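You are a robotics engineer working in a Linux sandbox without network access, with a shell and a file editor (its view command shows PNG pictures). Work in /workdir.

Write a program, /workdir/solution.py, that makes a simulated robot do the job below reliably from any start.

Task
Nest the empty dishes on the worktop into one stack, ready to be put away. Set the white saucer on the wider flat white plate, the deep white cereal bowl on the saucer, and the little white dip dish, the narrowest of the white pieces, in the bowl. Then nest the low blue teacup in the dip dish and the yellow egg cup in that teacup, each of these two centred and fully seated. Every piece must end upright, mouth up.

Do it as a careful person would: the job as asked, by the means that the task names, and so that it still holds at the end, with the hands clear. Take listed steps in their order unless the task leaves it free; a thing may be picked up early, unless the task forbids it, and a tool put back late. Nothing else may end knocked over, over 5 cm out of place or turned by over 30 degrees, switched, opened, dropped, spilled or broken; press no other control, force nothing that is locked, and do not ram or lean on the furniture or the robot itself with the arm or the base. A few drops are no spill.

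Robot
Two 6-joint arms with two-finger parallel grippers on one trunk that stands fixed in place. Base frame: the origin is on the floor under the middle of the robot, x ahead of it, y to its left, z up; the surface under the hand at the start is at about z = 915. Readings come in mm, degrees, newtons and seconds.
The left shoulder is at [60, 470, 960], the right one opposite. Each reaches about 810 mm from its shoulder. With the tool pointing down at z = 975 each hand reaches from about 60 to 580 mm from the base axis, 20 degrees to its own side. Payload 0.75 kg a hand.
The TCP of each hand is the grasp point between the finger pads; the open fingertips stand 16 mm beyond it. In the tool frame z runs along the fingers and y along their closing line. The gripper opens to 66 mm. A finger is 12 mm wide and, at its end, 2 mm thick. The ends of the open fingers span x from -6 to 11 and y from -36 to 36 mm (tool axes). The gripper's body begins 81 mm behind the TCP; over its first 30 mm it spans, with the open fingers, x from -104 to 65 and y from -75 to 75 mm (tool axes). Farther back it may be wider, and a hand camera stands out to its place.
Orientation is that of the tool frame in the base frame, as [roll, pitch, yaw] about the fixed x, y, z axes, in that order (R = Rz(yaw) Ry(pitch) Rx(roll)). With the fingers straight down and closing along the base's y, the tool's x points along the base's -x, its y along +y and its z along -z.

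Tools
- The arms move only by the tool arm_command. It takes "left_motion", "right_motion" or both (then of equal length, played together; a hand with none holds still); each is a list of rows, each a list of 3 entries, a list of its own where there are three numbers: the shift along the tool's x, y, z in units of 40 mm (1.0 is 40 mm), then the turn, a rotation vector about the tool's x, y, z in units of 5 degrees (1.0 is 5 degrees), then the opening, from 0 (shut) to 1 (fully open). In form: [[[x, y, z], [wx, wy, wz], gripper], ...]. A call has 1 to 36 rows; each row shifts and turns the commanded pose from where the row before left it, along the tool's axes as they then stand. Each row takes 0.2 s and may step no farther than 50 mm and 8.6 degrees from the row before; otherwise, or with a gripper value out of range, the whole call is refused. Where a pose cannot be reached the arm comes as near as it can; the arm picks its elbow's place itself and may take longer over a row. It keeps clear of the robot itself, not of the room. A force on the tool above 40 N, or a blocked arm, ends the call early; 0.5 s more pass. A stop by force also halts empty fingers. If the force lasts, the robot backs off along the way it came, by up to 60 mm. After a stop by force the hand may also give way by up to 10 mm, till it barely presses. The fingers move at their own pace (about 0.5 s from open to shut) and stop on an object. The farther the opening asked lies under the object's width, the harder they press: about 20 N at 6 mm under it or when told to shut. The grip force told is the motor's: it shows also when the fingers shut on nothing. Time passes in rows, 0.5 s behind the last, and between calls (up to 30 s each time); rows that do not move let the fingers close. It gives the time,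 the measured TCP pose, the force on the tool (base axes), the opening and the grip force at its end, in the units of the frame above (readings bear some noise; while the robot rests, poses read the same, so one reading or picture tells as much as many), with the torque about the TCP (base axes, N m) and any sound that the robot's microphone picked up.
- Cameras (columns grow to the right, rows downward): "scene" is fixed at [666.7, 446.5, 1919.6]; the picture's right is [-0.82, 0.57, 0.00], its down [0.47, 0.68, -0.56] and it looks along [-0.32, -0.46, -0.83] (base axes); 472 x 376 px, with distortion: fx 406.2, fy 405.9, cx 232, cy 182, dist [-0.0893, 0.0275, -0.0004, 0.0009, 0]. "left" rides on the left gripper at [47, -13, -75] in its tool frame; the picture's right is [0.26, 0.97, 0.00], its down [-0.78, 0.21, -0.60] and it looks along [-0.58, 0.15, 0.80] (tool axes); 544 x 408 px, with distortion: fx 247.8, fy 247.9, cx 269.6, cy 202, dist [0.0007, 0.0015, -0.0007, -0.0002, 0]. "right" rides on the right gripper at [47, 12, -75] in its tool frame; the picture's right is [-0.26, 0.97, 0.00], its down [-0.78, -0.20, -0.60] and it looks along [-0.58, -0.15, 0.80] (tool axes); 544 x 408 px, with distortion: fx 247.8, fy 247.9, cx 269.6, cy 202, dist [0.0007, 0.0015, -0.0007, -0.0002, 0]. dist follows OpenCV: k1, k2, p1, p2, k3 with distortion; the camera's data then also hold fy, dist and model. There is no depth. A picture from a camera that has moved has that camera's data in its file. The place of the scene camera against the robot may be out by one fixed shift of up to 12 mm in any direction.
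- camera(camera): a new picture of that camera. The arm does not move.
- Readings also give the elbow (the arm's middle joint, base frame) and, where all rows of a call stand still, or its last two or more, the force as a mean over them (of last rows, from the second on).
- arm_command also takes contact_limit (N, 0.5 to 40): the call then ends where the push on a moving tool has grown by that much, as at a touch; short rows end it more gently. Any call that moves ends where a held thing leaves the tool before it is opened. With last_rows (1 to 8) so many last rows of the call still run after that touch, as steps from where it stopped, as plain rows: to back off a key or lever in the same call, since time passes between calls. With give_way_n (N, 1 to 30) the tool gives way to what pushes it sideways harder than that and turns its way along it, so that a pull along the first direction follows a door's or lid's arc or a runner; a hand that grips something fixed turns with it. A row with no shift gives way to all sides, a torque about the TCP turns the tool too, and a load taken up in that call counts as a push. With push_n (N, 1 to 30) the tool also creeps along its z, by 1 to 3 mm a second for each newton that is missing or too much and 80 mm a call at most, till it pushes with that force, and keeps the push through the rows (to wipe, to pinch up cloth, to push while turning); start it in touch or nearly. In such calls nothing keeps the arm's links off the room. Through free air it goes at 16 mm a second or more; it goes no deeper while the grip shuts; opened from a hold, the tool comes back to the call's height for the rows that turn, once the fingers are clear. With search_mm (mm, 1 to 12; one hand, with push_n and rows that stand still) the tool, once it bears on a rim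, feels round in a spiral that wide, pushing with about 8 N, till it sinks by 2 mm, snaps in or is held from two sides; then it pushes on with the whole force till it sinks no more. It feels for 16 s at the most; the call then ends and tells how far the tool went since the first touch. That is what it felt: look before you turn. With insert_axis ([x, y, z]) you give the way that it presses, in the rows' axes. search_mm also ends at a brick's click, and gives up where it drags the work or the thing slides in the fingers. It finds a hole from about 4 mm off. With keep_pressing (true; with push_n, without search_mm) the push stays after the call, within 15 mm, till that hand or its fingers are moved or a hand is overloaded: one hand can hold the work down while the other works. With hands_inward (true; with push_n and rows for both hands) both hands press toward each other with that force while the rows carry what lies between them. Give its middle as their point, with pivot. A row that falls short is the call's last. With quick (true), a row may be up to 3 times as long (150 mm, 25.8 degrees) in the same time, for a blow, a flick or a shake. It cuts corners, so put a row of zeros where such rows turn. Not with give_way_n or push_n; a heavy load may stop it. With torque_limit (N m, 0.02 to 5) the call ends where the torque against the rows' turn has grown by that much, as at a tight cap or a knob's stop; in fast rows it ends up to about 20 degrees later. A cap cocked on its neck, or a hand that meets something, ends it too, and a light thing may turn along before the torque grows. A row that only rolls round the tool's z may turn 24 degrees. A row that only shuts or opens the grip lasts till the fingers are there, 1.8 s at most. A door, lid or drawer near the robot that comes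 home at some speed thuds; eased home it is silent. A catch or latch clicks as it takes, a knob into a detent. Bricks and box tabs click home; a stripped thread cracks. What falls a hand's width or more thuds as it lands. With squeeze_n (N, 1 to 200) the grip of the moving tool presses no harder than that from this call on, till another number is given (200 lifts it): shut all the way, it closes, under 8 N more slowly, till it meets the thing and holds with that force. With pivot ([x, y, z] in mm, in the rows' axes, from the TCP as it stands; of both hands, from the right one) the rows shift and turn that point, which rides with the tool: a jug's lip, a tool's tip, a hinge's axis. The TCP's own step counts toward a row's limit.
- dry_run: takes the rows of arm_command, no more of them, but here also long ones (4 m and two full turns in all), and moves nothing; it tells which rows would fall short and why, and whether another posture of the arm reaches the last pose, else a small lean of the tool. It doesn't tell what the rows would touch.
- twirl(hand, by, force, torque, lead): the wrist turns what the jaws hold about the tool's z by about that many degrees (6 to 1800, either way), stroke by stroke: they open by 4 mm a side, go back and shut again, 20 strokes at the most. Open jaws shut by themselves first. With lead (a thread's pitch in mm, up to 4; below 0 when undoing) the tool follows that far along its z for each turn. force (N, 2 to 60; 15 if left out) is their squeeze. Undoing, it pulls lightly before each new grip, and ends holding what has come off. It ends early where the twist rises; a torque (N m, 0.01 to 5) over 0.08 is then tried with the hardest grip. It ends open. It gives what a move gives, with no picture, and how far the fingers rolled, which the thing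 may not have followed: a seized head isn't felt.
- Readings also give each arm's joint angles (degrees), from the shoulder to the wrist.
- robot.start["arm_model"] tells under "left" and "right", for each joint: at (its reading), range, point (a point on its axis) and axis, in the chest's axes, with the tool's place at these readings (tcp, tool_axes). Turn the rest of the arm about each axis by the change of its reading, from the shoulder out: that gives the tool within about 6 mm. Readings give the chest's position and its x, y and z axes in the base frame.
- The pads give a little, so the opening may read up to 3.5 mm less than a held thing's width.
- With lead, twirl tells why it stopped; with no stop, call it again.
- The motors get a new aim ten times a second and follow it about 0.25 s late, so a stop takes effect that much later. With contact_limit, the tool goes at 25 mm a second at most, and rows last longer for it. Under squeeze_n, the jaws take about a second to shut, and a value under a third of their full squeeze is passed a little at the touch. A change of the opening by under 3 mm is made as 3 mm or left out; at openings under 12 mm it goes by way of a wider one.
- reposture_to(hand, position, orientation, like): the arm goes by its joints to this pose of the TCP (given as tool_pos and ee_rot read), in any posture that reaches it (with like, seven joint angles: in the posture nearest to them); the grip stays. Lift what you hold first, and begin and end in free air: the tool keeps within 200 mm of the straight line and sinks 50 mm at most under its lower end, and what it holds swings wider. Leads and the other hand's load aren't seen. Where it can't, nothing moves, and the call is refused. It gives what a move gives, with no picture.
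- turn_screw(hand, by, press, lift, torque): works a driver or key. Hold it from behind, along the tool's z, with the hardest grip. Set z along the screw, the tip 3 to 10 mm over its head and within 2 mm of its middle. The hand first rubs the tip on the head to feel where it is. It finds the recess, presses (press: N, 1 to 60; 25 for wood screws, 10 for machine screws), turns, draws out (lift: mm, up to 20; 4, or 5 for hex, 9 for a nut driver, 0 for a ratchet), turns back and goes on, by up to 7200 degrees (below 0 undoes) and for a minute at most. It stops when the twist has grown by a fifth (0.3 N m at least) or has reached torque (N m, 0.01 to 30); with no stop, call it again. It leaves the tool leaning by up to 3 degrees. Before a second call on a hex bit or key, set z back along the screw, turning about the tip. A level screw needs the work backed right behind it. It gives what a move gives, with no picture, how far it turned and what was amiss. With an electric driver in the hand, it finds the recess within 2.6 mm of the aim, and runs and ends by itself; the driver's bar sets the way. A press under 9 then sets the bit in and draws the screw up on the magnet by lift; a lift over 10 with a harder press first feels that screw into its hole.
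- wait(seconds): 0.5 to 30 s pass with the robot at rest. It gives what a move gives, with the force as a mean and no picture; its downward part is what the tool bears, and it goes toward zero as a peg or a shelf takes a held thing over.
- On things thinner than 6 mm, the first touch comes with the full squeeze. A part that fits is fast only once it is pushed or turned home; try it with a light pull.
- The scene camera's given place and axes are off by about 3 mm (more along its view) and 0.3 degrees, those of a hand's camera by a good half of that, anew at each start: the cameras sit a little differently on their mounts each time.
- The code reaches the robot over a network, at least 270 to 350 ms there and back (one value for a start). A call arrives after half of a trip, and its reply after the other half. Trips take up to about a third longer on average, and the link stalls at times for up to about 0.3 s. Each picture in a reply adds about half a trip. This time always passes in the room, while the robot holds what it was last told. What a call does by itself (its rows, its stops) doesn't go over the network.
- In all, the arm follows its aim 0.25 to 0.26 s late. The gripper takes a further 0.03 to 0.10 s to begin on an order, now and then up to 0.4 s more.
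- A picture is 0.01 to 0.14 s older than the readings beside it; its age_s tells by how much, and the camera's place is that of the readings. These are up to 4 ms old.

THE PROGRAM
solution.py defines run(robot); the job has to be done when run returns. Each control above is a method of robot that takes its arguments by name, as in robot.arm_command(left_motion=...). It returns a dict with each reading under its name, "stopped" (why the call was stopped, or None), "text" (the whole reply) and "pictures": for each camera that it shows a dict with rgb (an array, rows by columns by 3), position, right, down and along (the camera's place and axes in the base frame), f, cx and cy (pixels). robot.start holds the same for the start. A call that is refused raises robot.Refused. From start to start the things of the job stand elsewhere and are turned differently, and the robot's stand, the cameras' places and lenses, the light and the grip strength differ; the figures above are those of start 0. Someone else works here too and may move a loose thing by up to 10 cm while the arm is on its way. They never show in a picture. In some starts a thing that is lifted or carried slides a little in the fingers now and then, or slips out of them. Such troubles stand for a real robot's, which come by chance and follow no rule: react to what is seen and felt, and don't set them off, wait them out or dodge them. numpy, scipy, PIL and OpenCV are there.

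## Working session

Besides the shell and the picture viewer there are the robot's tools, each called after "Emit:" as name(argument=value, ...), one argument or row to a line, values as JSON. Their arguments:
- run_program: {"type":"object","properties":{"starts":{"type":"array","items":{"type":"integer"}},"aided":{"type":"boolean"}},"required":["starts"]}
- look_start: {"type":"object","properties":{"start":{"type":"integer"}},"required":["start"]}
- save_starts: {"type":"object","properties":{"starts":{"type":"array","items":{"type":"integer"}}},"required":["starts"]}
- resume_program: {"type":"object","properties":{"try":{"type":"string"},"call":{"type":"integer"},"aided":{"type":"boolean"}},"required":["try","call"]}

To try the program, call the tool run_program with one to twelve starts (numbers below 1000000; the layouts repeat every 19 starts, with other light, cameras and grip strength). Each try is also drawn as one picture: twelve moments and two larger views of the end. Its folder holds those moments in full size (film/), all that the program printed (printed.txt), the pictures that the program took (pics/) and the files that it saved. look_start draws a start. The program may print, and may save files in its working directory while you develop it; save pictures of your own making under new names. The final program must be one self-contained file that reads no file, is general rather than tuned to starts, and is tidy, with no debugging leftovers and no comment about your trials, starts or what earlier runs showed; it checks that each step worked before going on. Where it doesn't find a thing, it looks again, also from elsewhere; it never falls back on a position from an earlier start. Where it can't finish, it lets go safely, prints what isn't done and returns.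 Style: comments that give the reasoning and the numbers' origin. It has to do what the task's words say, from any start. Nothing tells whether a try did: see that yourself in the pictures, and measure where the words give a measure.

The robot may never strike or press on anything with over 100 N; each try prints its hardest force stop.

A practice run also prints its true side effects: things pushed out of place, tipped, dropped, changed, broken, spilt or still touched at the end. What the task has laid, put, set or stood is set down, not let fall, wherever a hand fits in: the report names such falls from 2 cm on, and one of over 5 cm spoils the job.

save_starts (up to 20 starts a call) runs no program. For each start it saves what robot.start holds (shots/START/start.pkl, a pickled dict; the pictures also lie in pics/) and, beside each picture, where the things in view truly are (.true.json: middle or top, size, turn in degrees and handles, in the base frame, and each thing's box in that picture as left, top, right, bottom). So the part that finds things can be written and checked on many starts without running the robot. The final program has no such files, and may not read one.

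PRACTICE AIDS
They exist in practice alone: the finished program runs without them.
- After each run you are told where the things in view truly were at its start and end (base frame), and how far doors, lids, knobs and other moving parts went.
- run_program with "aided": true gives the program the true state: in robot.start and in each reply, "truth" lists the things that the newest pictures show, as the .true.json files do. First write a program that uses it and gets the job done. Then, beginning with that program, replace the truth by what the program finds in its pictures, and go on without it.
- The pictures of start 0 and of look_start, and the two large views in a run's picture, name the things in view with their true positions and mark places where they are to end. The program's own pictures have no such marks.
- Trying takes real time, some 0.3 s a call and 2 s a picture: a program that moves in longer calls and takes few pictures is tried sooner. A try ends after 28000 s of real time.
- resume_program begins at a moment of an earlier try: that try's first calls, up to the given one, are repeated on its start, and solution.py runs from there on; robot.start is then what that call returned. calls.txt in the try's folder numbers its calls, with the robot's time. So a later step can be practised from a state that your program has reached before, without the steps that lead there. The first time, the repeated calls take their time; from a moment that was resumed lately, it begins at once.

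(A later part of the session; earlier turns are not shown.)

```bash
cd /workdir; sed -n 330,380p src/e_job.py; cat src/d_plan.py
```

```text
            if shape is PLATE or shape in top.loose:
                self.find(shape)
            self.unsure = [other for other in self.unsure if other is not shape]
        elif top.next:
            self.carry(top.next)
        else:
            self.park(self.arms)
            return False
        return True

    def work(self):
        setbacks = 0
        for _ in range(MOST_STEPS):
            try:
                if not self.step():
                    return
            except Setback as setback:
                print("Setback:", setback)
                setbacks += 1
                if setbacks == MOST_SETBACKS:
                    break
        raise Lost("too much has gone wrong")

    def give_up(self):
        """Put back what is held and take the hands away, as far as the arms will go."""
        for _ in range(3):
            with suppress(Setback, self.robot.Refused):
                if self.move:
                    self.abandon(self.move)
                self.park(self.arms)
                return


def run(robot):
    job = Job(robot)
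    try:
        job.work()
    except (Lost, robot.Refused) as reason:
        job.give_up()
        print(f"Stopped: {reason}.")
    stack = job.top.stack
    missing = [shape.name for shape in ORDER[len(stack):]]
    askew = [dish.shape.name for under, dish in zip(stack, stack[1:]) if job.top.fault(dish, under) > 1.5]
    print("Not in the stack: " + ", ".join(missing) if missing else "All six dishes are nested.")
    if askew:
        print("Pushed off centre on the way:", ", ".join(askew))
# ---------------------------------------------------------------- planning

HEADROOM = 30              # kept on every way: the joints sag by up to 1 cm, and the readings err by as much
STANDOFF = 45              # the fingers come and go from this far out, which is clear of every rim
OVERVIEW = 110             # from this far back the hand's camera has the whole of a dish between the fingers
CLUTTER_TOP = TABLE + 285  # over the tallest things at the back, kettle and bottles
MIDDLE, HALF_DEPTH, HALF_WIDTH = np.array([520, 80, TABLE]), 340, 780  # the part of the top within reach
BEARINGS = np.arange(0, 360, 10)
# Plans are compared by a cost that is 1 for a joint at the end of its planned range, or for 12 mm too little room.
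HANDLING = 8   # for setting a dish down on the way, where it may tip or slip
RECKLESS = 40  # a move is never worth this, which is 45 mm into a dish's headroom and beyond


def lack(room, wanted):
    """The cost of having less room than is wanted."""
    return (np.maximum(wanted - room, 0) / 12) ** 2


def height(spheres):
    return (spheres[..., 2] - spheres[..., 3]).min(-1) - TABLE


@dataclass(frozen=True)
class Hold:
    """A way for an arm to hold a dish; being round, the dish offers it at any bearing of its rim."""
    arm: Arm
    shape: Shape
    pitch: float
    side: int
    short: float = 0  # the fingers stop this much short on an egg cup that lies, to keep off the worktop

    def on(self, dish, bearing, standoff=0):
        """The tool's pose on the dish, or this far out along the fingers' way."""
        grip = self.shape.grip
        outward, _, along_wall = about(Y_AXIS, grip.lean).T
        y, z = self.side * outward, -along_wall
        R = np.c_[np.cross(y, z), y, z] @ about(Y_AXIS, self.pitch)
        # Pitched fingers turn about the TCP, which keeps what touches the wall evenly about the bearing.
        place = [grip.tips[0], 0, grip.tips[1]] + along_wall * abs(R @ TIPS @ z) - R[:, 2] * FLAT * self.short
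        section = dish.pose @ frame(about(UP, bearing), np.zeros(3))
        way_out = UP if self.short else section[..., :3, :3] @ about(Y_AXIS, grip.slope) @ UP
        return shifted(section @ frame(R, place), way_out * standoff)

    def facing(self, dish, bearing, distance):
        """The pose on the dish, drawn back along the fingers so that the camera has it in view."""
        return self.on(dish, bearing) @ frame(np.eye(3), [10, 0, -distance])

    @property
    def load(self):
        """The dish as it is expected to hang, in the tool frame."""
        dish = Dish(self.shape, np.zeros(3))
        pose = self.on(dish, 0)
        return dish.moved(inv(pose) @ turned_about(apply(pose, TIPS), Y_AXIS * -self.shape.grip.sag))


@dataclass(frozen=True)
class Move:
    """The plan for carrying a dish: how it starts, passes and ends, and at which bearing it is held on the way."""
    cost: float
    hold: Hold
    origin: Dish
    way: list
    bearings: np.ndarray
    goal: Dish  # on the bare worktop; None for the stack

    @property
    def postures(self):
        arm = self.hold.arm
        return arm.joints(arm.eased(np.array(list(map(self.hold.on, self.way, self.bearings)))))


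def stroke(cup, R):
    """First and last pose of the push that tips a teacup back from its side.

    Its weight acts 9 mm from the edge of its foot, so it falls upright once the top of its rim has gone
    back by 25 mm.  The fingers meet the rim 22 mm above their tips.
    """
    crest = cup.top + cup.shape.radius * unit(UP - cup.axis * cup.axis[2])
    return np.array([frame(R, crest + unit(cup.axis * FLAT) * ahead + R @ ([0, 0, 22] - TIPS)) for ahead in (30, -35)])


def cheapest(moves):
    return min(filter(None, moves), key=lambda move: move.cost, default=None)


class Worktop:
    """What is known to stand where, and the room that this leaves."""

    def __init__(self, arms):
        self.arms = arms
        self.loose = {}           # the dishes that are not yet part of the stack, by shape
        self.stack = []           # plate first
        self.places = []          # each dish that a hand has seen, wherever it stood
        self.handle = 0           # the bearing of the teacup's handle
        self.failed = Counter()   # how often each hold has gone wrong

    @property
    def next(self):
        return ORDER[len(self.stack)] if len(self.stack) < len(ORDER) else None

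    def aside(self, shape):
        """The teacup's handle comes to lie on the dip dish's rim, which puts the cup 5 mm away from it."""
        return about(UP, self.handle) @ X_AXIS * (-5 if shape.handle else 0)

    def leaning(self, shape):
        """The axis of a seated dish; the handle also leans the teacup by 4 degrees, and with it the egg cup."""
        return UP if shape.colour == WHITE else unit(self.aside(TEACUP) + 70 * UP)

    @property
    def seat(self):
        """The next dish, as it is to be set down."""
        foot = self.stack[-1].foot * FLAT + UP * (TABLE + sum(d.shape.floor for d in self.stack))
        if self.next is TEACUP:  # its handle touches the bowl's wall unless it keeps 3 mm off the bowl's middle too
            away, bowl = unit(self.aside(TEACUP)), self.stack[ORDER.index(BOWL)]
            foot += away * (3 + np.clip((bowl.foot - foot) @ away, 0, 6))
        return Dish(self.next, foot)

    def seated(self, doubt):
        """The stack with each dish standing on the floor of the last, under where its middle was seen."""
        dishes, level = [], TABLE
        for dish in self.stack:
            axis, half = self.leaning(dish.shape), dish.shape.height / 2
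            foot = dish.middle * FLAT + UP * (level + half) - axis * half
            dishes.append(Dish(dish.shape, foot, axis, ON_TABLE if dish.shape is PLATE else doubt))
            level += dish.shape.floor
        return dishes

    def fault(self, dish, under):
        """How badly a dish sits in another, as a share of what is allowed: off centre, too high or tilted.

        The allowances are what a seated dish may show, with 3 mm and 3 degrees for the measurement.
        """
        x, y, z = dish.middle - under.middle - self.aside(dish.shape)
        high = z - (dish.shape.height - under.shape.height) / 2 - under.shape.floor
        return max(np.hypot(x, y) / dish.shape.leeway, high / 6, length(swing(dish.axis, self.leaning(dish.shape))) / 8)

    def on_stack(self, dish):
        return (dish.foot[2] > dish.settled.foot[2] + 3
                and length((dish.foot - self.stack[0].foot)[:2]) < PLATE.radius + dish.shape.wall[0][0])

    def group(self, shape, doubt=None):
        """The dish as last seen on the worktop; or else the stack and what lies loose in it, all with this doubt."""
        if shape is not PLATE and not self.on_stack(self.loose[shape]):
            return [self.loose[shape].settled]
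        inside = list(filter(self.on_stack, self.loose.values()))
        if doubt is None:
            return [*self.seated(NUDGED), *inside]
        return [*self.seated(doubt), *(replace(dish, doubt=doubt) for dish in inside)]

    def whereabouts(self, shape):
        """The groups to look for, likeliest first: a dish that was held may have dropped into the stack, or off it."""
        groups = [self.group(shape)]
        if shape is self.next and any(hold.shape is shape for hold in self.failed):
            groups.append([*self.seated(NUDGED), replace(self.seat, doubt=ROUGH)])
        if groups[0][0].shape is not shape:
            groups.append([self.loose[shape].settled])
        return groups

    def record(self, group):
        """Note where a group of dishes has been seen."""
        if group[0].shape is PLATE:
            stack = group[:1]
            for under, before, dish in zip(self.stack, self.stack[1:], group[1:]):
                # A dish that is all but hidden is taken to have gone with the one under it.
                stack.append(dish if dish.plain else before.stepped(stack[-1].middle - under.middle))
            self.stack, group = stack, group[len(stack):]
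        self.loose.update({dish.shape: dish for dish in group})

    def has_room_for(self, group):
        """Whether that is on the top, and no other dish is known to stand there, which would then be what was seen."""
        known = [d for d in (*self.stack[:1], *self.loose.values()) if d.spread < 1]
        return (abs(group[0].foot - MIDDLE)[:2] < [HALF_DEPTH, HALF_WIDTH]).all() and not group[0].overlaps(known, 0.6)

    def cylinders(self, ignored):
        """Tops and radii of upright cylinders round the dishes and the arms' bases."""
        cylinders = [(d.top + UP * d.shape.radius * length(d.axis[:2]), d.shape.extent)
                     for d in (*self.stack, *self.loose.values()) if d.shape not in ignored]
        return [np.array(c) for c in zip(*cylinders, *((arm.shoulder + UP * 30, 80) for arm in self.arms))]

    def gap(self, spheres, ignored=()):
        tops, radii = self.cylinders(ignored)
        out, over = length(spheres[..., None, :2] - tops[:, :2]) - radii, spheres[..., None, 2] - tops[:, 2]
        distance = np.where((out > 0) & (over > 0), np.hypot(out, over), np.maximum(out, over))
        return (distance - spheres[..., 3:]).min((-1, -2))

    def overhang(self, spheres):
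        """How far the spheres reach back among the tub, rack and other things that are not modelled.

        Sure to be free is only the front of the top and a wedge that opens from each dish toward the robot.
        """
        x, y, z, radius = np.moveaxis(spheres, -1, 0)
        free = np.full(x.shape, 380.0)
        for dish in self.places:
            aside = np.maximum(abs(y - dish.foot[1]) - max(dish.shape.radius, 45), 0)
            free = np.maximum(free, dish.foot[0] + max(dish.shape.radius + 12, 55) - 1.5 * aside)
        return np.where(z - radius < CLUTTER_TOP, x + radius - free, -100).max(-1)

    def trouble(self, arm, poses, opening=FULL_OPENING, ignored=(), lean=0):
        """The cost of poses: strain, and being near dishes, the clutter or, with the gripper's body, the worktop."""
        postures = arm.joints(arm.eased(poses, lean))
        cost = strain(postures)
        spheres = arm.spheres(postures[cost < np.inf], opening)
        cost[cost < np.inf] += (lack(self.gap(spheres, ignored), HEADROOM) + lack(-self.overhang(spheres), 10)
                                + 2 * lack(height(spheres[:, 2 * len(FINGER):]), HEADROOM))
        return cost

    def grasp(self, hold, dish):
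        """The cost of taking or leaving a dish with this hold, at each bearing."""
        arm, opening, poses = hold.arm, hold.shape.grip.approach, hold.on(dish, BEARINGS)
        ignored = [hold.shape] + [d.shape for d in self.stack if self.on_stack(dish)]
        cost = np.maximum(self.trouble(arm, poses, opening, ignored),
                          self.trouble(arm, hold.on(dish, BEARINGS, STANDOFF), opening, ignored, lean=6))
        if dish.lying:  # the lower fingertip has to clear the worktop
            room = poses[:, 2] @ [*TIPS, 1] - abs(poses[:, 2, 1]) * opening / 2 - TABLE
            cost += np.where(room > 1, 4 * lack(room, 14), np.inf)
        # Short reaches sag least, and a wrist near its middle is ready for the next turn.
        postures = arm.joints(poses)
        return cost + (length(arm.chain(postures)[1] - arm.shoulder) / 700) ** 4 + (postures[:, 5] / 200) ** 2

    def route(self, hold, dish, goal):
        """The easiest move with this hold, or None.

        The dish goes low and straight, and is turned about its own axis on the way as the joints
        need it: the cheapest chain of bearings is found by dynamic programming.
        """
        arm, shape, end = hold.arm, hold.shape, goal or self.seat
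        first = self.grasp(hold, dish)
        last = self.grasp(hold, end) if first.min() < np.inf else first
        if last.min() == np.inf:
            return None
        first += np.minimum(self.trouble(arm, hold.facing(dish, BEARINGS, OVERVIEW), ignored=[shape]), 20) / 2
        if shape.handle:  # the fingers keep away from it
            first[abs(wrap(BEARINGS - self.handle)) < 50] = np.inf
        tops, radii = self.cylinders([shape])
        hanging = hold.load.moved(hold.on(Dish(shape, np.zeros(3)), 0)).lowest
        way = []
        for foot, axis in np.linspace([dish.foot, dish.axis], [end.foot, end.axis], 13):
            passing = Dish(shape, foot, unit(axis))
            ramps = tops[:, 2] - 2 * np.maximum(length((passing.middle - tops) * FLAT) - radii - shape.extent - HEADROOM, 0)
            way.append(passing.stepped(UP * (max(*ramps, TABLE) + HEADROOM - hanging - passing.lowest)))
        table = self.trouble(arm, np.array([hold.on(passing, BEARINGS) for passing in way]), 0, [shape], lean=15)
        table[1:-1] *= 0.1
        cost, choices = first + table[0] / 2, []
        for row in table[1:]:
            options = np.array([np.roll(cost, step) + 0.025 * step ** 2 for step in range(-2, 3)])
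            choices.append(options.argmin(0) - 2)
            cost = options.min(0) + row
        cost += last
        chain = [cost.argmin()]
        for steps in reversed(choices):
            chain.insert(0, (chain[0] - steps[chain[0]]) % len(BEARINGS))
        # The camera is off the fingers' plane, and sees more of a leaning wall from its inner side.
        extra = (hold.side * arm.mount[1, 3] > 0) * shape.grip.lean / 30 + 1.5 * self.failed[hold]
        extra += 0 if dish.lying else (hold.pitch / 36) ** 2
        origin = Dish(shape, np.r_[dish.middle[:2], dish.lowest]) if self.on_stack(dish) else dish.settled
        return Move(cost.min() + extra, hold, origin, way, BEARINGS[chain], goal) if cost.min() < RECKLESS else None

    def plan(self, dish, goal=None):
        """The easiest move that takes the dish to the stack or to a goal on the worktop, or None."""
        most = 156 if goal and goal.lying else dish.shape.grip.pitch[goal is not None and not self.on_stack(dish)]
        pitches = {0, most, -most, *range(12, most, 12), *range(-12, -most, -12)}
        short = 8 * (dish.lying and dish.shape is EGG_CUP)
        if short:  # between these, the camera would look into the mouth and could not tell how far it is
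            pitches -= set(range(0, 55))
        return cheapest(self.route(Hold(arm, dish.shape, pitch, side, short), dish, goal)
                        for arm, pitch, side in product(self.arms, pitches, (1, -1)))

    def bare_spots(self, dish, view):
        """Where the dish could stop on its way to the stack, the likeliest by distance first."""
        def stretch(*ends):
            # An arm works best about 450 mm from its shoulder.
            return min(sum(((length(end - arm.shoulder) - 450) / 200) ** 4 for end in ends) for arm in self.arms)

        spots = MIDDLE + grid(220, 600, 25)
        skins = Dish(dish.shape, np.zeros(3)).skin() + np.insert(spots, 3, 0, 1)[:, None]
        front = min(d.foot[0] - d.shape.radius for d in self.places)  # the top is sure to reach this far
        margin = dish.shape.radius + 20  # the dish is set down by the readings, which err by up to 15 mm
        free = (view.bare(spots, margin, self.places) & (spots[:, 0] > front + margin)
                & (self.gap(skins, [dish.shape]) > HEADROOM) & (self.overhang(skins) < 0))
        return sorted(spots[free], key=lambda spot: stretch(dish.foot, spot) + stretch(spot, self.seat.foot))

    def relays(self, dish, goals):
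        """Moves to some of these goals, each charged with the next: on to the stack, or standing the dish up."""
        def relay(goal):
            move = self.plan(dish, goal)
            onward = move and self.plan(goal, goal.at_rest(UP) if goal.lying else None)
            return onward and replace(move, cost=move.cost + onward.cost + HANDLING * (1 + goal.lying))

        return islice(filter(None, map(relay, goals[:60])), 12)

    def best_move(self, dish, view):
        """The move to the stack; if that is awkward, perhaps one to a spot on the way there; or None.

        A far dish is known only to within 3 cm as yet, so it is tried even if it seems that much out of reach.
        """
        inward = unit(min((arm.shoulder - dish.foot for arm in self.arms), key=length) * FLAT)
        standing = [Dish(dish.shape, spot) for spot in self.bare_spots(dish, view)]
        # An egg cup that lies with its mouth turned away has to be fetched nearer before it can be stood up.
        lying = [goal.at_rest(about(UP, veer) @ dish.axis) for goal in standing[:3 * (dish.lying and dish.shape is EGG_CUP)] for veer in (0, 60, -60)]
        for nearer in (dish.stepped(inward * by) for by in (0, 15, 30)):
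            move = None if dish.lying else self.plan(nearer)
            for goals in (standing, lying):
                if not move or move.cost > HANDLING + 3:
                    move = cheapest([move, *self.relays(nearer, goals)])
            if move:
                return move
        return None

    def fingertip_for(self, cup):
        """The arm and the hand's orientation that are easiest for tipping the teacup back."""
        yaw, lean, roll = np.array(list(product(range(-45, 46, 15), range(0, 71, 10), range(0, 360, 30)))).T
        options = []
        for arm in self.arms:
            R = about(UP, heading(cup.foot - arm.shoulder) + yaw) @ about(Y_AXIS, -lean) @ DOWNWARD @ about(UP, roll)
            poses = stroke(cup, R)
            cost = self.trouble(arm, np.array([*poses, *shifted(poses, UP * 35)]), 0, [cup.shape]).max(0)
            cost += (lean / 30) ** 2 + (length(arm.joints(poses[0]) - arm.rest) / 130) ** 2
            options.append((cost.min(), arm, R[cost.argmin()]))
        cost, arm, R = min(options, key=lambda option: option[0])
        if cost > RECKLESS:
            raise Lost("the teacup lies where no hand can right it")
        return arm, R

    def vantage(self, arm, dishes, distance, earlier=()):
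        """Cost and posture for looking at dishes from about this far, and from another side than the earlier eyes."""
        other, = (a for a in self.arms if a is not arm)
        obstacle = other.spheres(other.posture if other.load else other.rest, other.opening)
        target = np.mean([d.top for d in dishes[-2:]], axis=0)
        yaw, slope, roll, stretch = np.array(list(product(range(-90, 91, 15), range(25, 66, 10), range(0, 360, 30),
                                                          (1, 1.25, 1.55, 1.9)))).T
        sight = about(UP, heading(target - arm.shoulder) + yaw) @ about(Y_AXIS, 90 + slope) @ about(UP, roll)
        eyes = target - (distance * stretch)[:, None] * sight[:, :, 2]
        # The gap between the open fingers lies 5 degrees over the middle of the picture.
        poses = frame(sight @ about(X_AXIS, -5), eyes) @ inv(arm.mount)
        postures = arm.joints(poses)
        # A flat view shows little of a dish, and a far one shows it small.
        cost = strain(postures) + lack(slope, 50) + 4 * (stretch - 1) + (length(postures - arm.rest) / 130) ** 2
        for eye in earlier:
            cost += lack(np.degrees(np.arccos(np.clip(sight[:, :, 2] @ unit(target - eye), -1, 1))), 40)
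        best = np.argsort(cost)[:min(np.isfinite(cost).sum(), 250)]
        cost, eyes, postures, spheres = cost[best], eyes[best], postures[best], arm.spheres(postures[best])
        cost += (lack(self.gap(spheres), HEADROOM) + lack(-self.overhang(spheres), 10) + lack(height(spheres), 90)
                 + lack(apart(spheres, obstacle), 80))
        # The other hand should hide little of the rim, there and lower down.
        rims = np.vstack([circle(dishes[-1].shape.radius, 0, 12) + top for top in (dishes[-1].top, target)])
        lines, centres = unit(rims - eyes[:, None]), obstacle[:, :3] - eyes[:, None]
        misses = length(np.cross(lines[:, :, None], centres[:, None])) - obstacle[:, 3]
        cost += 6 * (misses.min(2) < 5).mean(1)
        for i in np.argsort(cost):
            way = subdivided([arm.posture, postures[i], arm.rest], 4)
            if not other.load or apart(arm.spheres(way), obstacle).min() > 45:
                return cost[i], postures[i]
        return np.inf, None

    def clear_way(self, arm, postures):
        """The way through these postures, drawn back from the clutter and raised over the dishes as far as needed."""
        def body(way):
            return arm.spheres(way, arm.opening, arm.load)

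        def ramped(needs):
            # Each need holds for 2 cm to either side and then eases off at 45 degrees.
            return (needs - np.maximum(abs(marks[:, None] - marks) - 20, 0)).max(1).clip(0)

        way = subdivided([arm.posture, *postures], 2.5 if arm.load else 3.5)
        marks = np.r_[0, np.cumsum(length(np.diff(body(way)[..., :3], axis=0)).mean(1))]
        pulls = np.minimum(ramped(self.overhang(body(way))), 1.5 * np.minimum(marks, marks[-1] - marks))
        way = arm.nudged(way, np.outer(-pulls, X_AXIS))
        rises = np.arange(0, 151, 6)
        spheres = body(arm.nudged(way[:, None], np.outer(rises, UP)))
        clear = np.minimum(np.minimum(self.gap(spheres), height(spheres)), HEADROOM - 4)
        way = arm.nudged(way, np.outer(ramped(rises[clear.argmax(1)]), UP))
        return [*way, postures[-1]]
```

```bash
cd /workdir; cat src/b_vision.py
```

```text
# ---------------------------------------------------------------- seeing

BINS = 16  # edge directions told apart in the coarse search


class View:
    """One picture, made ready for finding dishes in it."""

    def __init__(self, picture, scale=1.0):
        self.picture, self.scale, self.focal = picture, scale, picture["f"] * scale
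        axes = np.array([picture["right"], picture["down"], picture["along"]]).T
        self.pose = frame(axes, picture["position"])
        self.pivot, self.doubt = self.eye, doubt_of(30, 6, 0.2)  # of the camera's pose against what it sees
        rgb = cv2.resize(picture["rgb"].astype(np.float32), None, fx=scale, fy=scale, interpolation=cv2.INTER_AREA)
        grey = rgb.mean(2)
        self.rows, self.columns = grey.shape
        # The pale worktop fills much of each picture: it sets exposure and white balance.
        level = np.percentile(grey, 80)
        white = np.median(rgb[(grey > 0.8 * min(level, 240)) & (grey < 250)], axis=0)
        rgb *= white.mean() / white
        blue = (rgb[..., 2] - rgb[..., :2].mean(2)) / level
        # Each channel is scaled so that a slope of 1 per pixel is an edge just over the grain.
        self.channels = [(c / grain).astype(np.float32) for c, grain in
                         ((grey / level, 0.008), (np.maximum(blue, 0), 0.02), (np.maximum(-blue, 0), 0.03))]
        self.coloured = cv2.GaussianBlur(self.channels[BLUE] + self.channels[YELLOW], (0, 0), 2) > 2
        # The robot is dark and colourless; nothing is known of what lies behind it.
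        dark = (cv2.GaussianBlur(grey, (0, 0), 1.2) < 0.45 * level) & (abs(cv2.GaussianBlur(blue, (0, 0), 1.5)) < 0.05)
        dark = cv2.morphologyEx(dark.astype(np.uint8), cv2.MORPH_OPEN, np.ones((5, 5), np.uint8))
        self.blind = cv2.dilate(dark, np.ones((7, 7), np.uint8)).astype(bool)
        self.blind[:3] = self.blind[-3:] = self.blind[:, :3] = self.blind[:, -3:] = True
        self.maps = {}

    @property
    def eye(self):
        return self.pose[:3, 3]

    def moved(self, M):
        view = copy(self)
        view.pose, view.pivot = M @ self.pose, apply(M, self.pivot)
        return view

    def shifted(self, v):
        return self.moved(shifted(np.eye(4), v))

    def project(self, points):
        local = (points - self.eye) @ self.pose[:3, :3]
        depth = np.maximum(local[..., 2], 1.0)
        x, y = local[..., 0] / depth, local[..., 1] / depth
        k1, k2, p1, p2, k3 = self.picture["dist"]
        r2 = np.minimum(x * x + y * y, 2.5)  # the polynomial holds only as far as the corners
        k = 1 + r2 * (k1 + r2 * (k2 + r2 * k3))
        u = self.picture["f"] * (x * k + 2 * p1 * x * y + p2 * (r2 + 2 * x * x)) + self.picture["cx"]
        v = self.picture["fy"] * (y * k + p1 * (r2 + 2 * y * y) + 2 * p2 * x * y) + self.picture["cy"]
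        return np.clip((np.stack([u, v], -1) + 0.5) * self.scale - 0.5, -3000, 3000)

    def index(self, pixels):
        whole = np.rint(pixels).astype(int)
        return np.clip(whole[..., 1], 0, self.rows - 1), np.clip(whole[..., 0], 0, self.columns - 1)

    def shows(self, point, border=0):
        u, v = self.project(point)
        return -border < u < self.columns + border and -border < v < self.rows + border

    def edge_maps(self, channel):
        """For each direction, how far each pixel is more of a falling edge than its surroundings."""
        if channel not in self.maps:
            image = self.channels[channel]
            # Taking off the broad blur leaves sharp edges and drops soft shadows.
            gy, gx = np.gradient(cv2.GaussianBlur(image, (0, 0), 1) - cv2.GaussianBlur(image, (0, 0), 4))
            maps = []
            for c, s, _ in circle(1, 0, BINS).astype(np.float32):
                edge = np.tanh(np.maximum(-(gx * c + gy * s) - abs(gy * c - gx * s), 0))
                edge = cv2.GaussianBlur(edge, (0, 0), 1.2)
                maps.append((edge - cv2.blur(edge, (21, 21))) * ~self.blind)
            self.maps[channel] = np.array(maps)
        return self.maps[channel]

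    def outline(self, dish):
        """The points of the dish that make its silhouette."""
        points = apply(dish.pose, np.vstack([circle(r, z) for r, z in dish.shape.wall]))
        rays = points - self.eye
        ahead = unit(rays.mean(0))
        across = unit(np.cross(ahead, self.pose[:3, 1]))
        flat = np.c_[rays @ across, rays @ np.cross(ahead, across)] / np.maximum(rays @ ahead, 1)[:, None]
        return points[cv2.convexHull(flat.astype(np.float32), returnPoints=False).ravel()]

    def behind(self, points, dish):
        """Which points fall on the dish's silhouette, or within 3 pixels of it."""
        hull = self.project(self.outline(dish)).astype(np.float32)
        return np.array([cv2.pointPolygonTest(hull, p, True) > -3 for p in self.project(points).tolist()], bool)

    def under_rim(self, points, dish):
        """Which points in the dish are hidden by its near wall."""
        local, eye = apply(inv(dish.pose), points), apply(inv(dish.pose), self.eye)
        rise = dish.shape.height - local[:, 2]
        at_rim = local + (eye - local) * (rise / np.maximum(eye[2] - local[:, 2], 1e-3))[:, None]
        return (rise > 0) & (length(at_rim[:, :2]) > dish.shape.radius - 6)

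    def trace(self, loop, spacing):
        """Points spaced evenly in the picture along a closed curve, and its outward normals there."""
        loop = np.vstack([loop, loop[:1]])
        pixels = self.project(loop)
        inside = np.clip(pixels, -60, [self.columns + 60, self.rows + 60])
        arc = np.r_[0, np.cumsum(length(np.diff(inside, axis=0)) + 1e-6)]
        marks = np.linspace(0, arc[-1], max(int(arc[-1] / spacing), 16), endpoint=False)
        before, points, after = (np.stack([np.interp((marks + d) % arc[-1], arc, c) for c in loop.T], 1)
                                 for d in (-1.5, 0, 1.5))
        along = unit(self.project(after) - self.project(before))
        sense = np.sign(np.sum(pixels[:-1, 0] * pixels[1:, 1] - pixels[:-1, 1] * pixels[1:, 0]))
        return points, sense * np.c_[along[:, 1], -along[:, 0]]

    def edges(self, dish, company, spacing=3):
        """The edges that the dish should show: points, normals, weights and channels; then its weight if it stood alone.

        The two weights are for a channel that falls along the normal and for one that
        rises.  A lip catches more light than what lies on either side of it, as a rule.
        """
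        shape, to_dish = dish.shape, inv(dish.pose)
        eye = apply(to_dish, self.eye)
        from_above = eye[2] > shape.height + 8
        parts = []

        def near(points):
            return unit(apply(to_dish, points)[:, :2]) @ eye[:2] > 0.6 * shape.radius

        def add(points, normals, keep, weights, channel):
            count = len(points[keep])
            parts.append((points[keep], normals[keep], np.tile(weights, (count, 1)), np.full(count, channel)))

        points, normals = self.trace(self.outline(dish), spacing)
        if shape.colour == WHITE:
            add(points, normals, slice(None), (1, 0.6), WHITE)
        else:  # the cups are pale inside, and their far lip is too thin to show colour
            lip = (apply(to_dish, points)[:, 2] > shape.height - 1.5) & from_above
            add(points, normals, ~lip, (1, 0), shape.colour)
            # That lip is darker than the worktop, but lighter than the shaded inside of the stack.
            add(points, normals, lip, (0.6, 0.3) if len(company) > 1 else (0.3, 0.6), WHITE)
        if shape.lip and from_above:
            inner = apply(dish.pose, circle(shape.radius - shape.lip, shape.height - 0.5))
            points, normals = self.trace(inner, spacing)
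            add(points, -normals, near(points), (1, 0), shape.colour)
            if shape.colour == WHITE:
                add(points, -normals, ~near(points), (0.6, 0), WHITE)
        if shape.ring:
            points, normals = self.trace(apply(dish.pose, circle(*shape.ring)), spacing)
            if shape.colour == WHITE:
                add(points, normals, ~self.under_rim(points, dish), (0.5, 0.3), WHITE)
            else:
                footward = normals @ (self.project(dish.foot) - self.project(dish.top)) > 0
                add(points, normals, footward & ~self.behind(points, dish), (1, 0), shape.colour)
        points, normals, weights, channels = (np.concatenate(p) for p in zip(*parts))
        keep = np.ones(len(points), bool)
        for other in company:
            if other.shape is not shape and length((other.foot - dish.foot)[:2]) < other.shape.radius + shape.radius:
                keep &= ~(self.behind if other.foot[2] > dish.foot[2] else self.under_rim)(points, other)
        return points[keep], normals[keep], weights[keep], channels[keep], weights.max(1).sum()

    def scan(self, dishes, shifts, company):
        """Mean edge evidence for the dishes, moved together by each of these small shifts."""
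        evidence, total = np.zeros(len(shifts)), 1e-9
        size = max(np.ptp(self.project(self.outline(d)), axis=0).max() for d in dishes)
        for dish in dishes:
            points, normals, weights, channels, _ = self.edges(dish, company, np.clip(size / 14, 3, 15))
            way = np.rint(np.arctan2(normals[:, 1], normals[:, 0]) / (2 * np.pi) * BINS).astype(int)
            rows, columns = self.index(self.project(points + shifts[:, None]))
            for channel in set(channels):
                m, maps = channels == channel, self.edge_maps(channel)
                falling, rising = (maps[(way[m] + k) % BINS, rows[:, m], columns[:, m]] for k in (0, BINS // 2))
                evidence += np.maximum(falling * weights[m, 0], rising * weights[m, 1]).sum(1)
            total += weights.max(1).sum()
        return evidence / total

    def search(self, dishes, half_x, half_y, half_z=0, company=(), count=4):
        """The likeliest shifts of a group of dishes, best first."""
        middle = dishes[0].top
        distance = length(middle - self.eye)
        pixel = distance / self.focal
        # Where the height is in doubt too, the plane that is searched is tipped toward the camera.
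        plane = turn(swing(UP, (self.eye - middle) * [half_z ** 2, half_z ** 2, half_x ** 2])).T
        # An outline keeps its form over a patch of about a tenth of its distance.
        step = 1.7 * pixel
        patch = grid(*[min(0.06 * distance, half_x)] * 2, step, (-half_z, 0, half_z) if half_z > 5 else (0,))
        pitch = np.ptp(patch[:, 0]) + step
        shifts, evidence, patch = [np.zeros((1, 3))], [np.zeros(1)], patch @ plane
        for cell in grid(half_x + 0.4 * pitch, half_y + 0.4 * pitch, pitch) @ plane:
            if self.shows(middle + cell, border=dishes[0].shape.radius / pixel):
                there = [d.stepped(cell) for d in dishes]
                shifts.append(cell + patch)
                evidence.append(self.scan(there, patch, [*there, *(d for d in company if d not in dishes)]))
        shifts, evidence, best = np.vstack(shifts), np.concatenate(evidence), []
        for _ in range(count):
            best.append(shifts[evidence.argmax()])
            evidence[length(shifts - best[-1]) < 7 * pixel] = -1
        return best

    def measure(self, dish, company, reach):
        """Find the true edge within `reach` pixels of each expected one.

        Returns the points, the pixels by which each mm in x, y, z moves their edge, the offsets and
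        the strengths; then the weight of the edges that are borne out, visible and expected.
        """
        points, normals, weights, channels, expected = self.edges(dish, company)
        pixels = self.project(points)
        free = ~self.blind[self.index(pixels)]
        points, normals, weights, channels, pixels = (a[free] for a in (points, normals, weights, channels, pixels))
        if not len(points):
            return points, points, np.zeros(0), np.zeros(0), (0, 0, expected)
        steps = np.arange(-int(2 * reach) - 12, int(2 * reach) + 13) / 2
        lines = pixels[:, None] + steps[:, None] * normals[:, None]
        along = np.c_[-normals[:, 1], normals[:, 0]][:, None]
        profiles = np.zeros(lines.shape[:2])
        for channel, k in product(set(channels), range(-2, 3)):  # a mean along the edge quiets the grain
            m = channels == channel
            profiles[m] += cv2.remap(self.channels[channel], (lines + k * along)[m].astype(np.float32), None,
                                     cv2.INTER_LINEAR, borderMode=cv2.BORDER_REPLICATE) / 5
        sharp, broad = (gaussian_filter1d(profiles, s, axis=1, order=1) for s in (1.6, 8))
        fall = (2 * (broad - sharp) * ~self.blind[self.index(lines)])[:, 11:-11]
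        left, size, right = abs(fall[:, :-2]), abs(fall[:, 1:-1]), abs(fall[:, 2:])
        steps = steps[12:-12]
        strength = ((size >= left) & (size > right)) * np.tanh(0.6 * size ** 2)
        strength *= np.where(fall[:, 1:-1] > 0, weights[:, :1], weights[:, 1:])
        best = np.arange(len(points)), (strength * np.exp(-(steps / reach) ** 2)).argmax(1)
        # The top of a parabola through the peak gives the fraction of a step.
        fraction = (right - left)[best] / np.maximum((2 * size - left - right)[best], 1e-9)
        offsets, strength = steps[best[1]] + 0.25 * np.clip(fraction, -1, 1), strength[best]
        rates = ((self.project(points + 0.1 * np.eye(3)[:, None]) - pixels) * normals).sum(2).T / 0.1
        hits = strength * np.exp(-(offsets / 1.2) ** 2)
        if dish.shape.colour == WHITE and len(company) == 1:  # the teacup and the mugs have the dip dish's rim
            hits *= ~self.coloured[self.index(pixels)]
        # A cup has to show its colour, for its pale lip alone could be any white rim.
        borne_out = min(hits.sum(), 3 * hits[channels == dish.shape.colour].sum())
        return points, rates, offsets, strength, (borne_out, weights.max(1).sum(), expected)

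    def bare(self, spots, radius, dishes):
        """Which spots of the worktop show no edge of anything within this radius, the known dishes aside."""
        sharp, broad = (cv2.GaussianBlur(self.channels[WHITE], (0, 0), s) for s in (1, 2))
        busy = (abs(sharp - broad) > 3).astype(np.uint8)
        for dish in dishes:
            hull = cv2.convexHull(self.project(dish.skin()[:, :3]).astype(np.int32))
            cv2.polylines(cv2.fillConvexPoly(busy, hull, 0), [hull], True, 0, thickness=16)
        patch = grid(radius, radius, 4)
        return (busy | self.blind)[self.index(self.project(spots[:, None] + patch[length(patch) < radius]))].mean(1) < 0.05

    def handle_bearing(self, cup):
        """Where the cup's handle points: the bearing whose loop is blue, or else hidden behind the cup."""
        loop = np.array([[50, 0, 54], [58, 0, 54], [64, 0, 48], [65.5, 0, 40], [61, 0, 30], [52, 0, 23], [44, 0, 19]])
        bearings, scores = np.arange(0, 360, 5), []
        for bearing in bearings:
            points = apply(cup.pose, loop @ about(UP, bearing).T)
            at = self.index(self.project(points))
            blue = np.clip(self.channels[BLUE][at] / 4, 0, 1)
            scores.append(np.where(self.behind(points, cup) | self.blind[at], 0.4, blue).mean())
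        return bearings[gaussian_filter1d(scores, 1.5, mode="wrap").argmax()]


@dataclass(frozen=True)
class Sighting:
    """Dishes that stand together, and the pictures that show them.

    The dishes are the datum: it is the cameras that are moved to fit, and each dish only within its doubt.
    """
    views: list
    dishes: list
    doubt: np.ndarray = None  # that the fit leaves of the last camera's pose

    @property
    def rating(self):
        """How well the pictures bear out the dishes; each counts by how much of it is in sight."""
        return sum(d.match * d.seen for d in self.dishes) / max(sum(d.seen for d in self.dishes), 0.4)

    def sure(self, least=0.7):
        """Whether the group is there, and above all its last dish."""
        last = self.dishes[-1]
        return self.rating > least and last.match > least - 0.1 and last.seen > 0.15

    def shifted(self, v):
        return replace(self, views=[view.shifted(v) for view in self.views], dishes=[d.stepped(v) for d in self.dishes])

    def as_from(self, view):
        """The dishes, where they are if the last camera stands where it was thought to."""
        return self.shifted((view.eye - self.views[-1].eye) * FLAT).dishes

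    def joined(self, earlier):
        """This sighting and an earlier one as one, starting with the last dish where their lines of sight cross."""
        *others, last = self.dishes
        points = np.array([last.top, earlier.dishes[-1].top])
        rays = unit(points - [self.views[-1].eye, earlier.views[-1].eye])
        across = np.eye(3) - 0.99 * rays[:, None] * rays[..., None]  # the rest settles lines that are all but parallel
        crossing = np.linalg.solve(across.sum(0), (across @ points[..., None]).sum(0)).ravel()
        return Sighting(earlier.views + self.views, [*others, last.stepped(crossing - last.top)]).fitted(4)

    def stepped(self, steps):
        views = [view.moved(shifted(turned_about(view.pivot, [*step[3:], 0]), step[:3]))
                 for view, step in zip(self.views, steps)]
        return Sighting(views, [d.stepped(step[:3], step[3:]) for d, step in zip(self.dishes, steps[len(views):])])

    def fitted(self, widest=5):
        """Cameras and dishes, fitted to the edges by robust least squares within an ever narrower band."""
        def motion(points, rates, pivot, axes):
            return np.c_[rates, np.radians(np.cross(points - pivot, rates)) @ axes[:3, :2]]

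        prior = inv(block_diag(*(thing.doubt for thing in self.views + self.dishes)))
        x = np.zeros(len(prior))
        for reach in (*np.geomspace(widest, 2, int(widest / 2) + 3), 2, 2):
            now, rows, tallies = self.stepped(x.reshape(-1, 5)), [], np.zeros((len(self.dishes), 3))
            for (v, view), (i, dish) in product(enumerate(now.views), enumerate(now.dishes)):
                points, rates, offsets, strength, tally = view.measure(dish, now.dishes, reach)
                J = np.zeros((len(points), len(x) // 5, 5))
                J[:, v] = -motion(points, rates, view.pivot, np.eye(3))
                J[:, len(now.views) + i] = motion(points, rates, dish.top, dish.pose)
                rows.append((J.reshape(-1, len(x)), offsets, strength))
                tallies[i] += tally
            J, offsets, strength = (np.concatenate(r) for r in zip(*rows))
            step = np.zeros(len(x))
            for _ in range(4):
                # Neighbouring points err together, so each counts as less sure than it is.
                w = strength / (1 + ((offsets - J @ step) / (0.3 * reach)) ** 2) / (0.8 * reach) ** 2
                doubt = inv(J.T @ (J * w[:, None]) + prior)
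                step = doubt @ (J.T @ (w * offsets) - prior @ x)
            x += step
        now, last = self.stepped(x.reshape(-1, 5)), slice(5 * len(self.views) - 5, 5 * len(self.views))
        dishes = [replace(d, match=borne_out / max(visible, 10) / d.shape.usual, seen=visible / max(expected, 1))
                  for d, (borne_out, visible, expected) in zip(now.dishes, tallies)]
        return Sighting(now.views, dishes, doubt[last, last])


def best_of(sightings):
    return max(sightings, key=lambda sighting: sighting.rating)


def ways_to_lie(dishes):
    """All the ways in which a group may be found: a cup by itself upright or lying any way, others as they are."""
    axes = [about(UP, bearing) @ about(Y_AXIS, tilt) @ UP for bearing in range(0, 360, 20) for tilt in dishes[0].shape.tipped]
    return [[dishes[0].at_rest(axis)] for axis in (UP, *axes)] if axes else [dishes]


def locate(view, dishes, half):
    """Find a group of dishes within `half` mm of where it is thought to be, then each doubtful one in it."""
    firm = [d for d in dishes if d.spread < 6]
    shifts = view.search(firm, half, half, min(half / 2, 8) * (half < 60), dishes, 3 if half > 15 else 1)
    found = best_of(Sighting([view.shifted(-shift)], dishes).fitted() for shift in shifts)
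    for i, dish in reversed(list(enumerate(dishes))):
        # A dish that others hide would only be drawn to their edges.
        if dish.spread > 2 and (dish is dishes[-1] or found.dishes[i].seen > 0.35):
            shifts = found.views[0].search([dish], *[4 * dish.spread] * 2, 0, found.dishes, 1 + int(dish.spread / 5))
            others = (replace(found, dishes=[*found.dishes[:i], dish.stepped(shift), *found.dishes[i + 1:]])
                      for shift in shifts if length(dish.top + shift - found.dishes[i].top) > 2)
            found = best_of([found, *(other.fitted(4) for other in others)])
    return found
```

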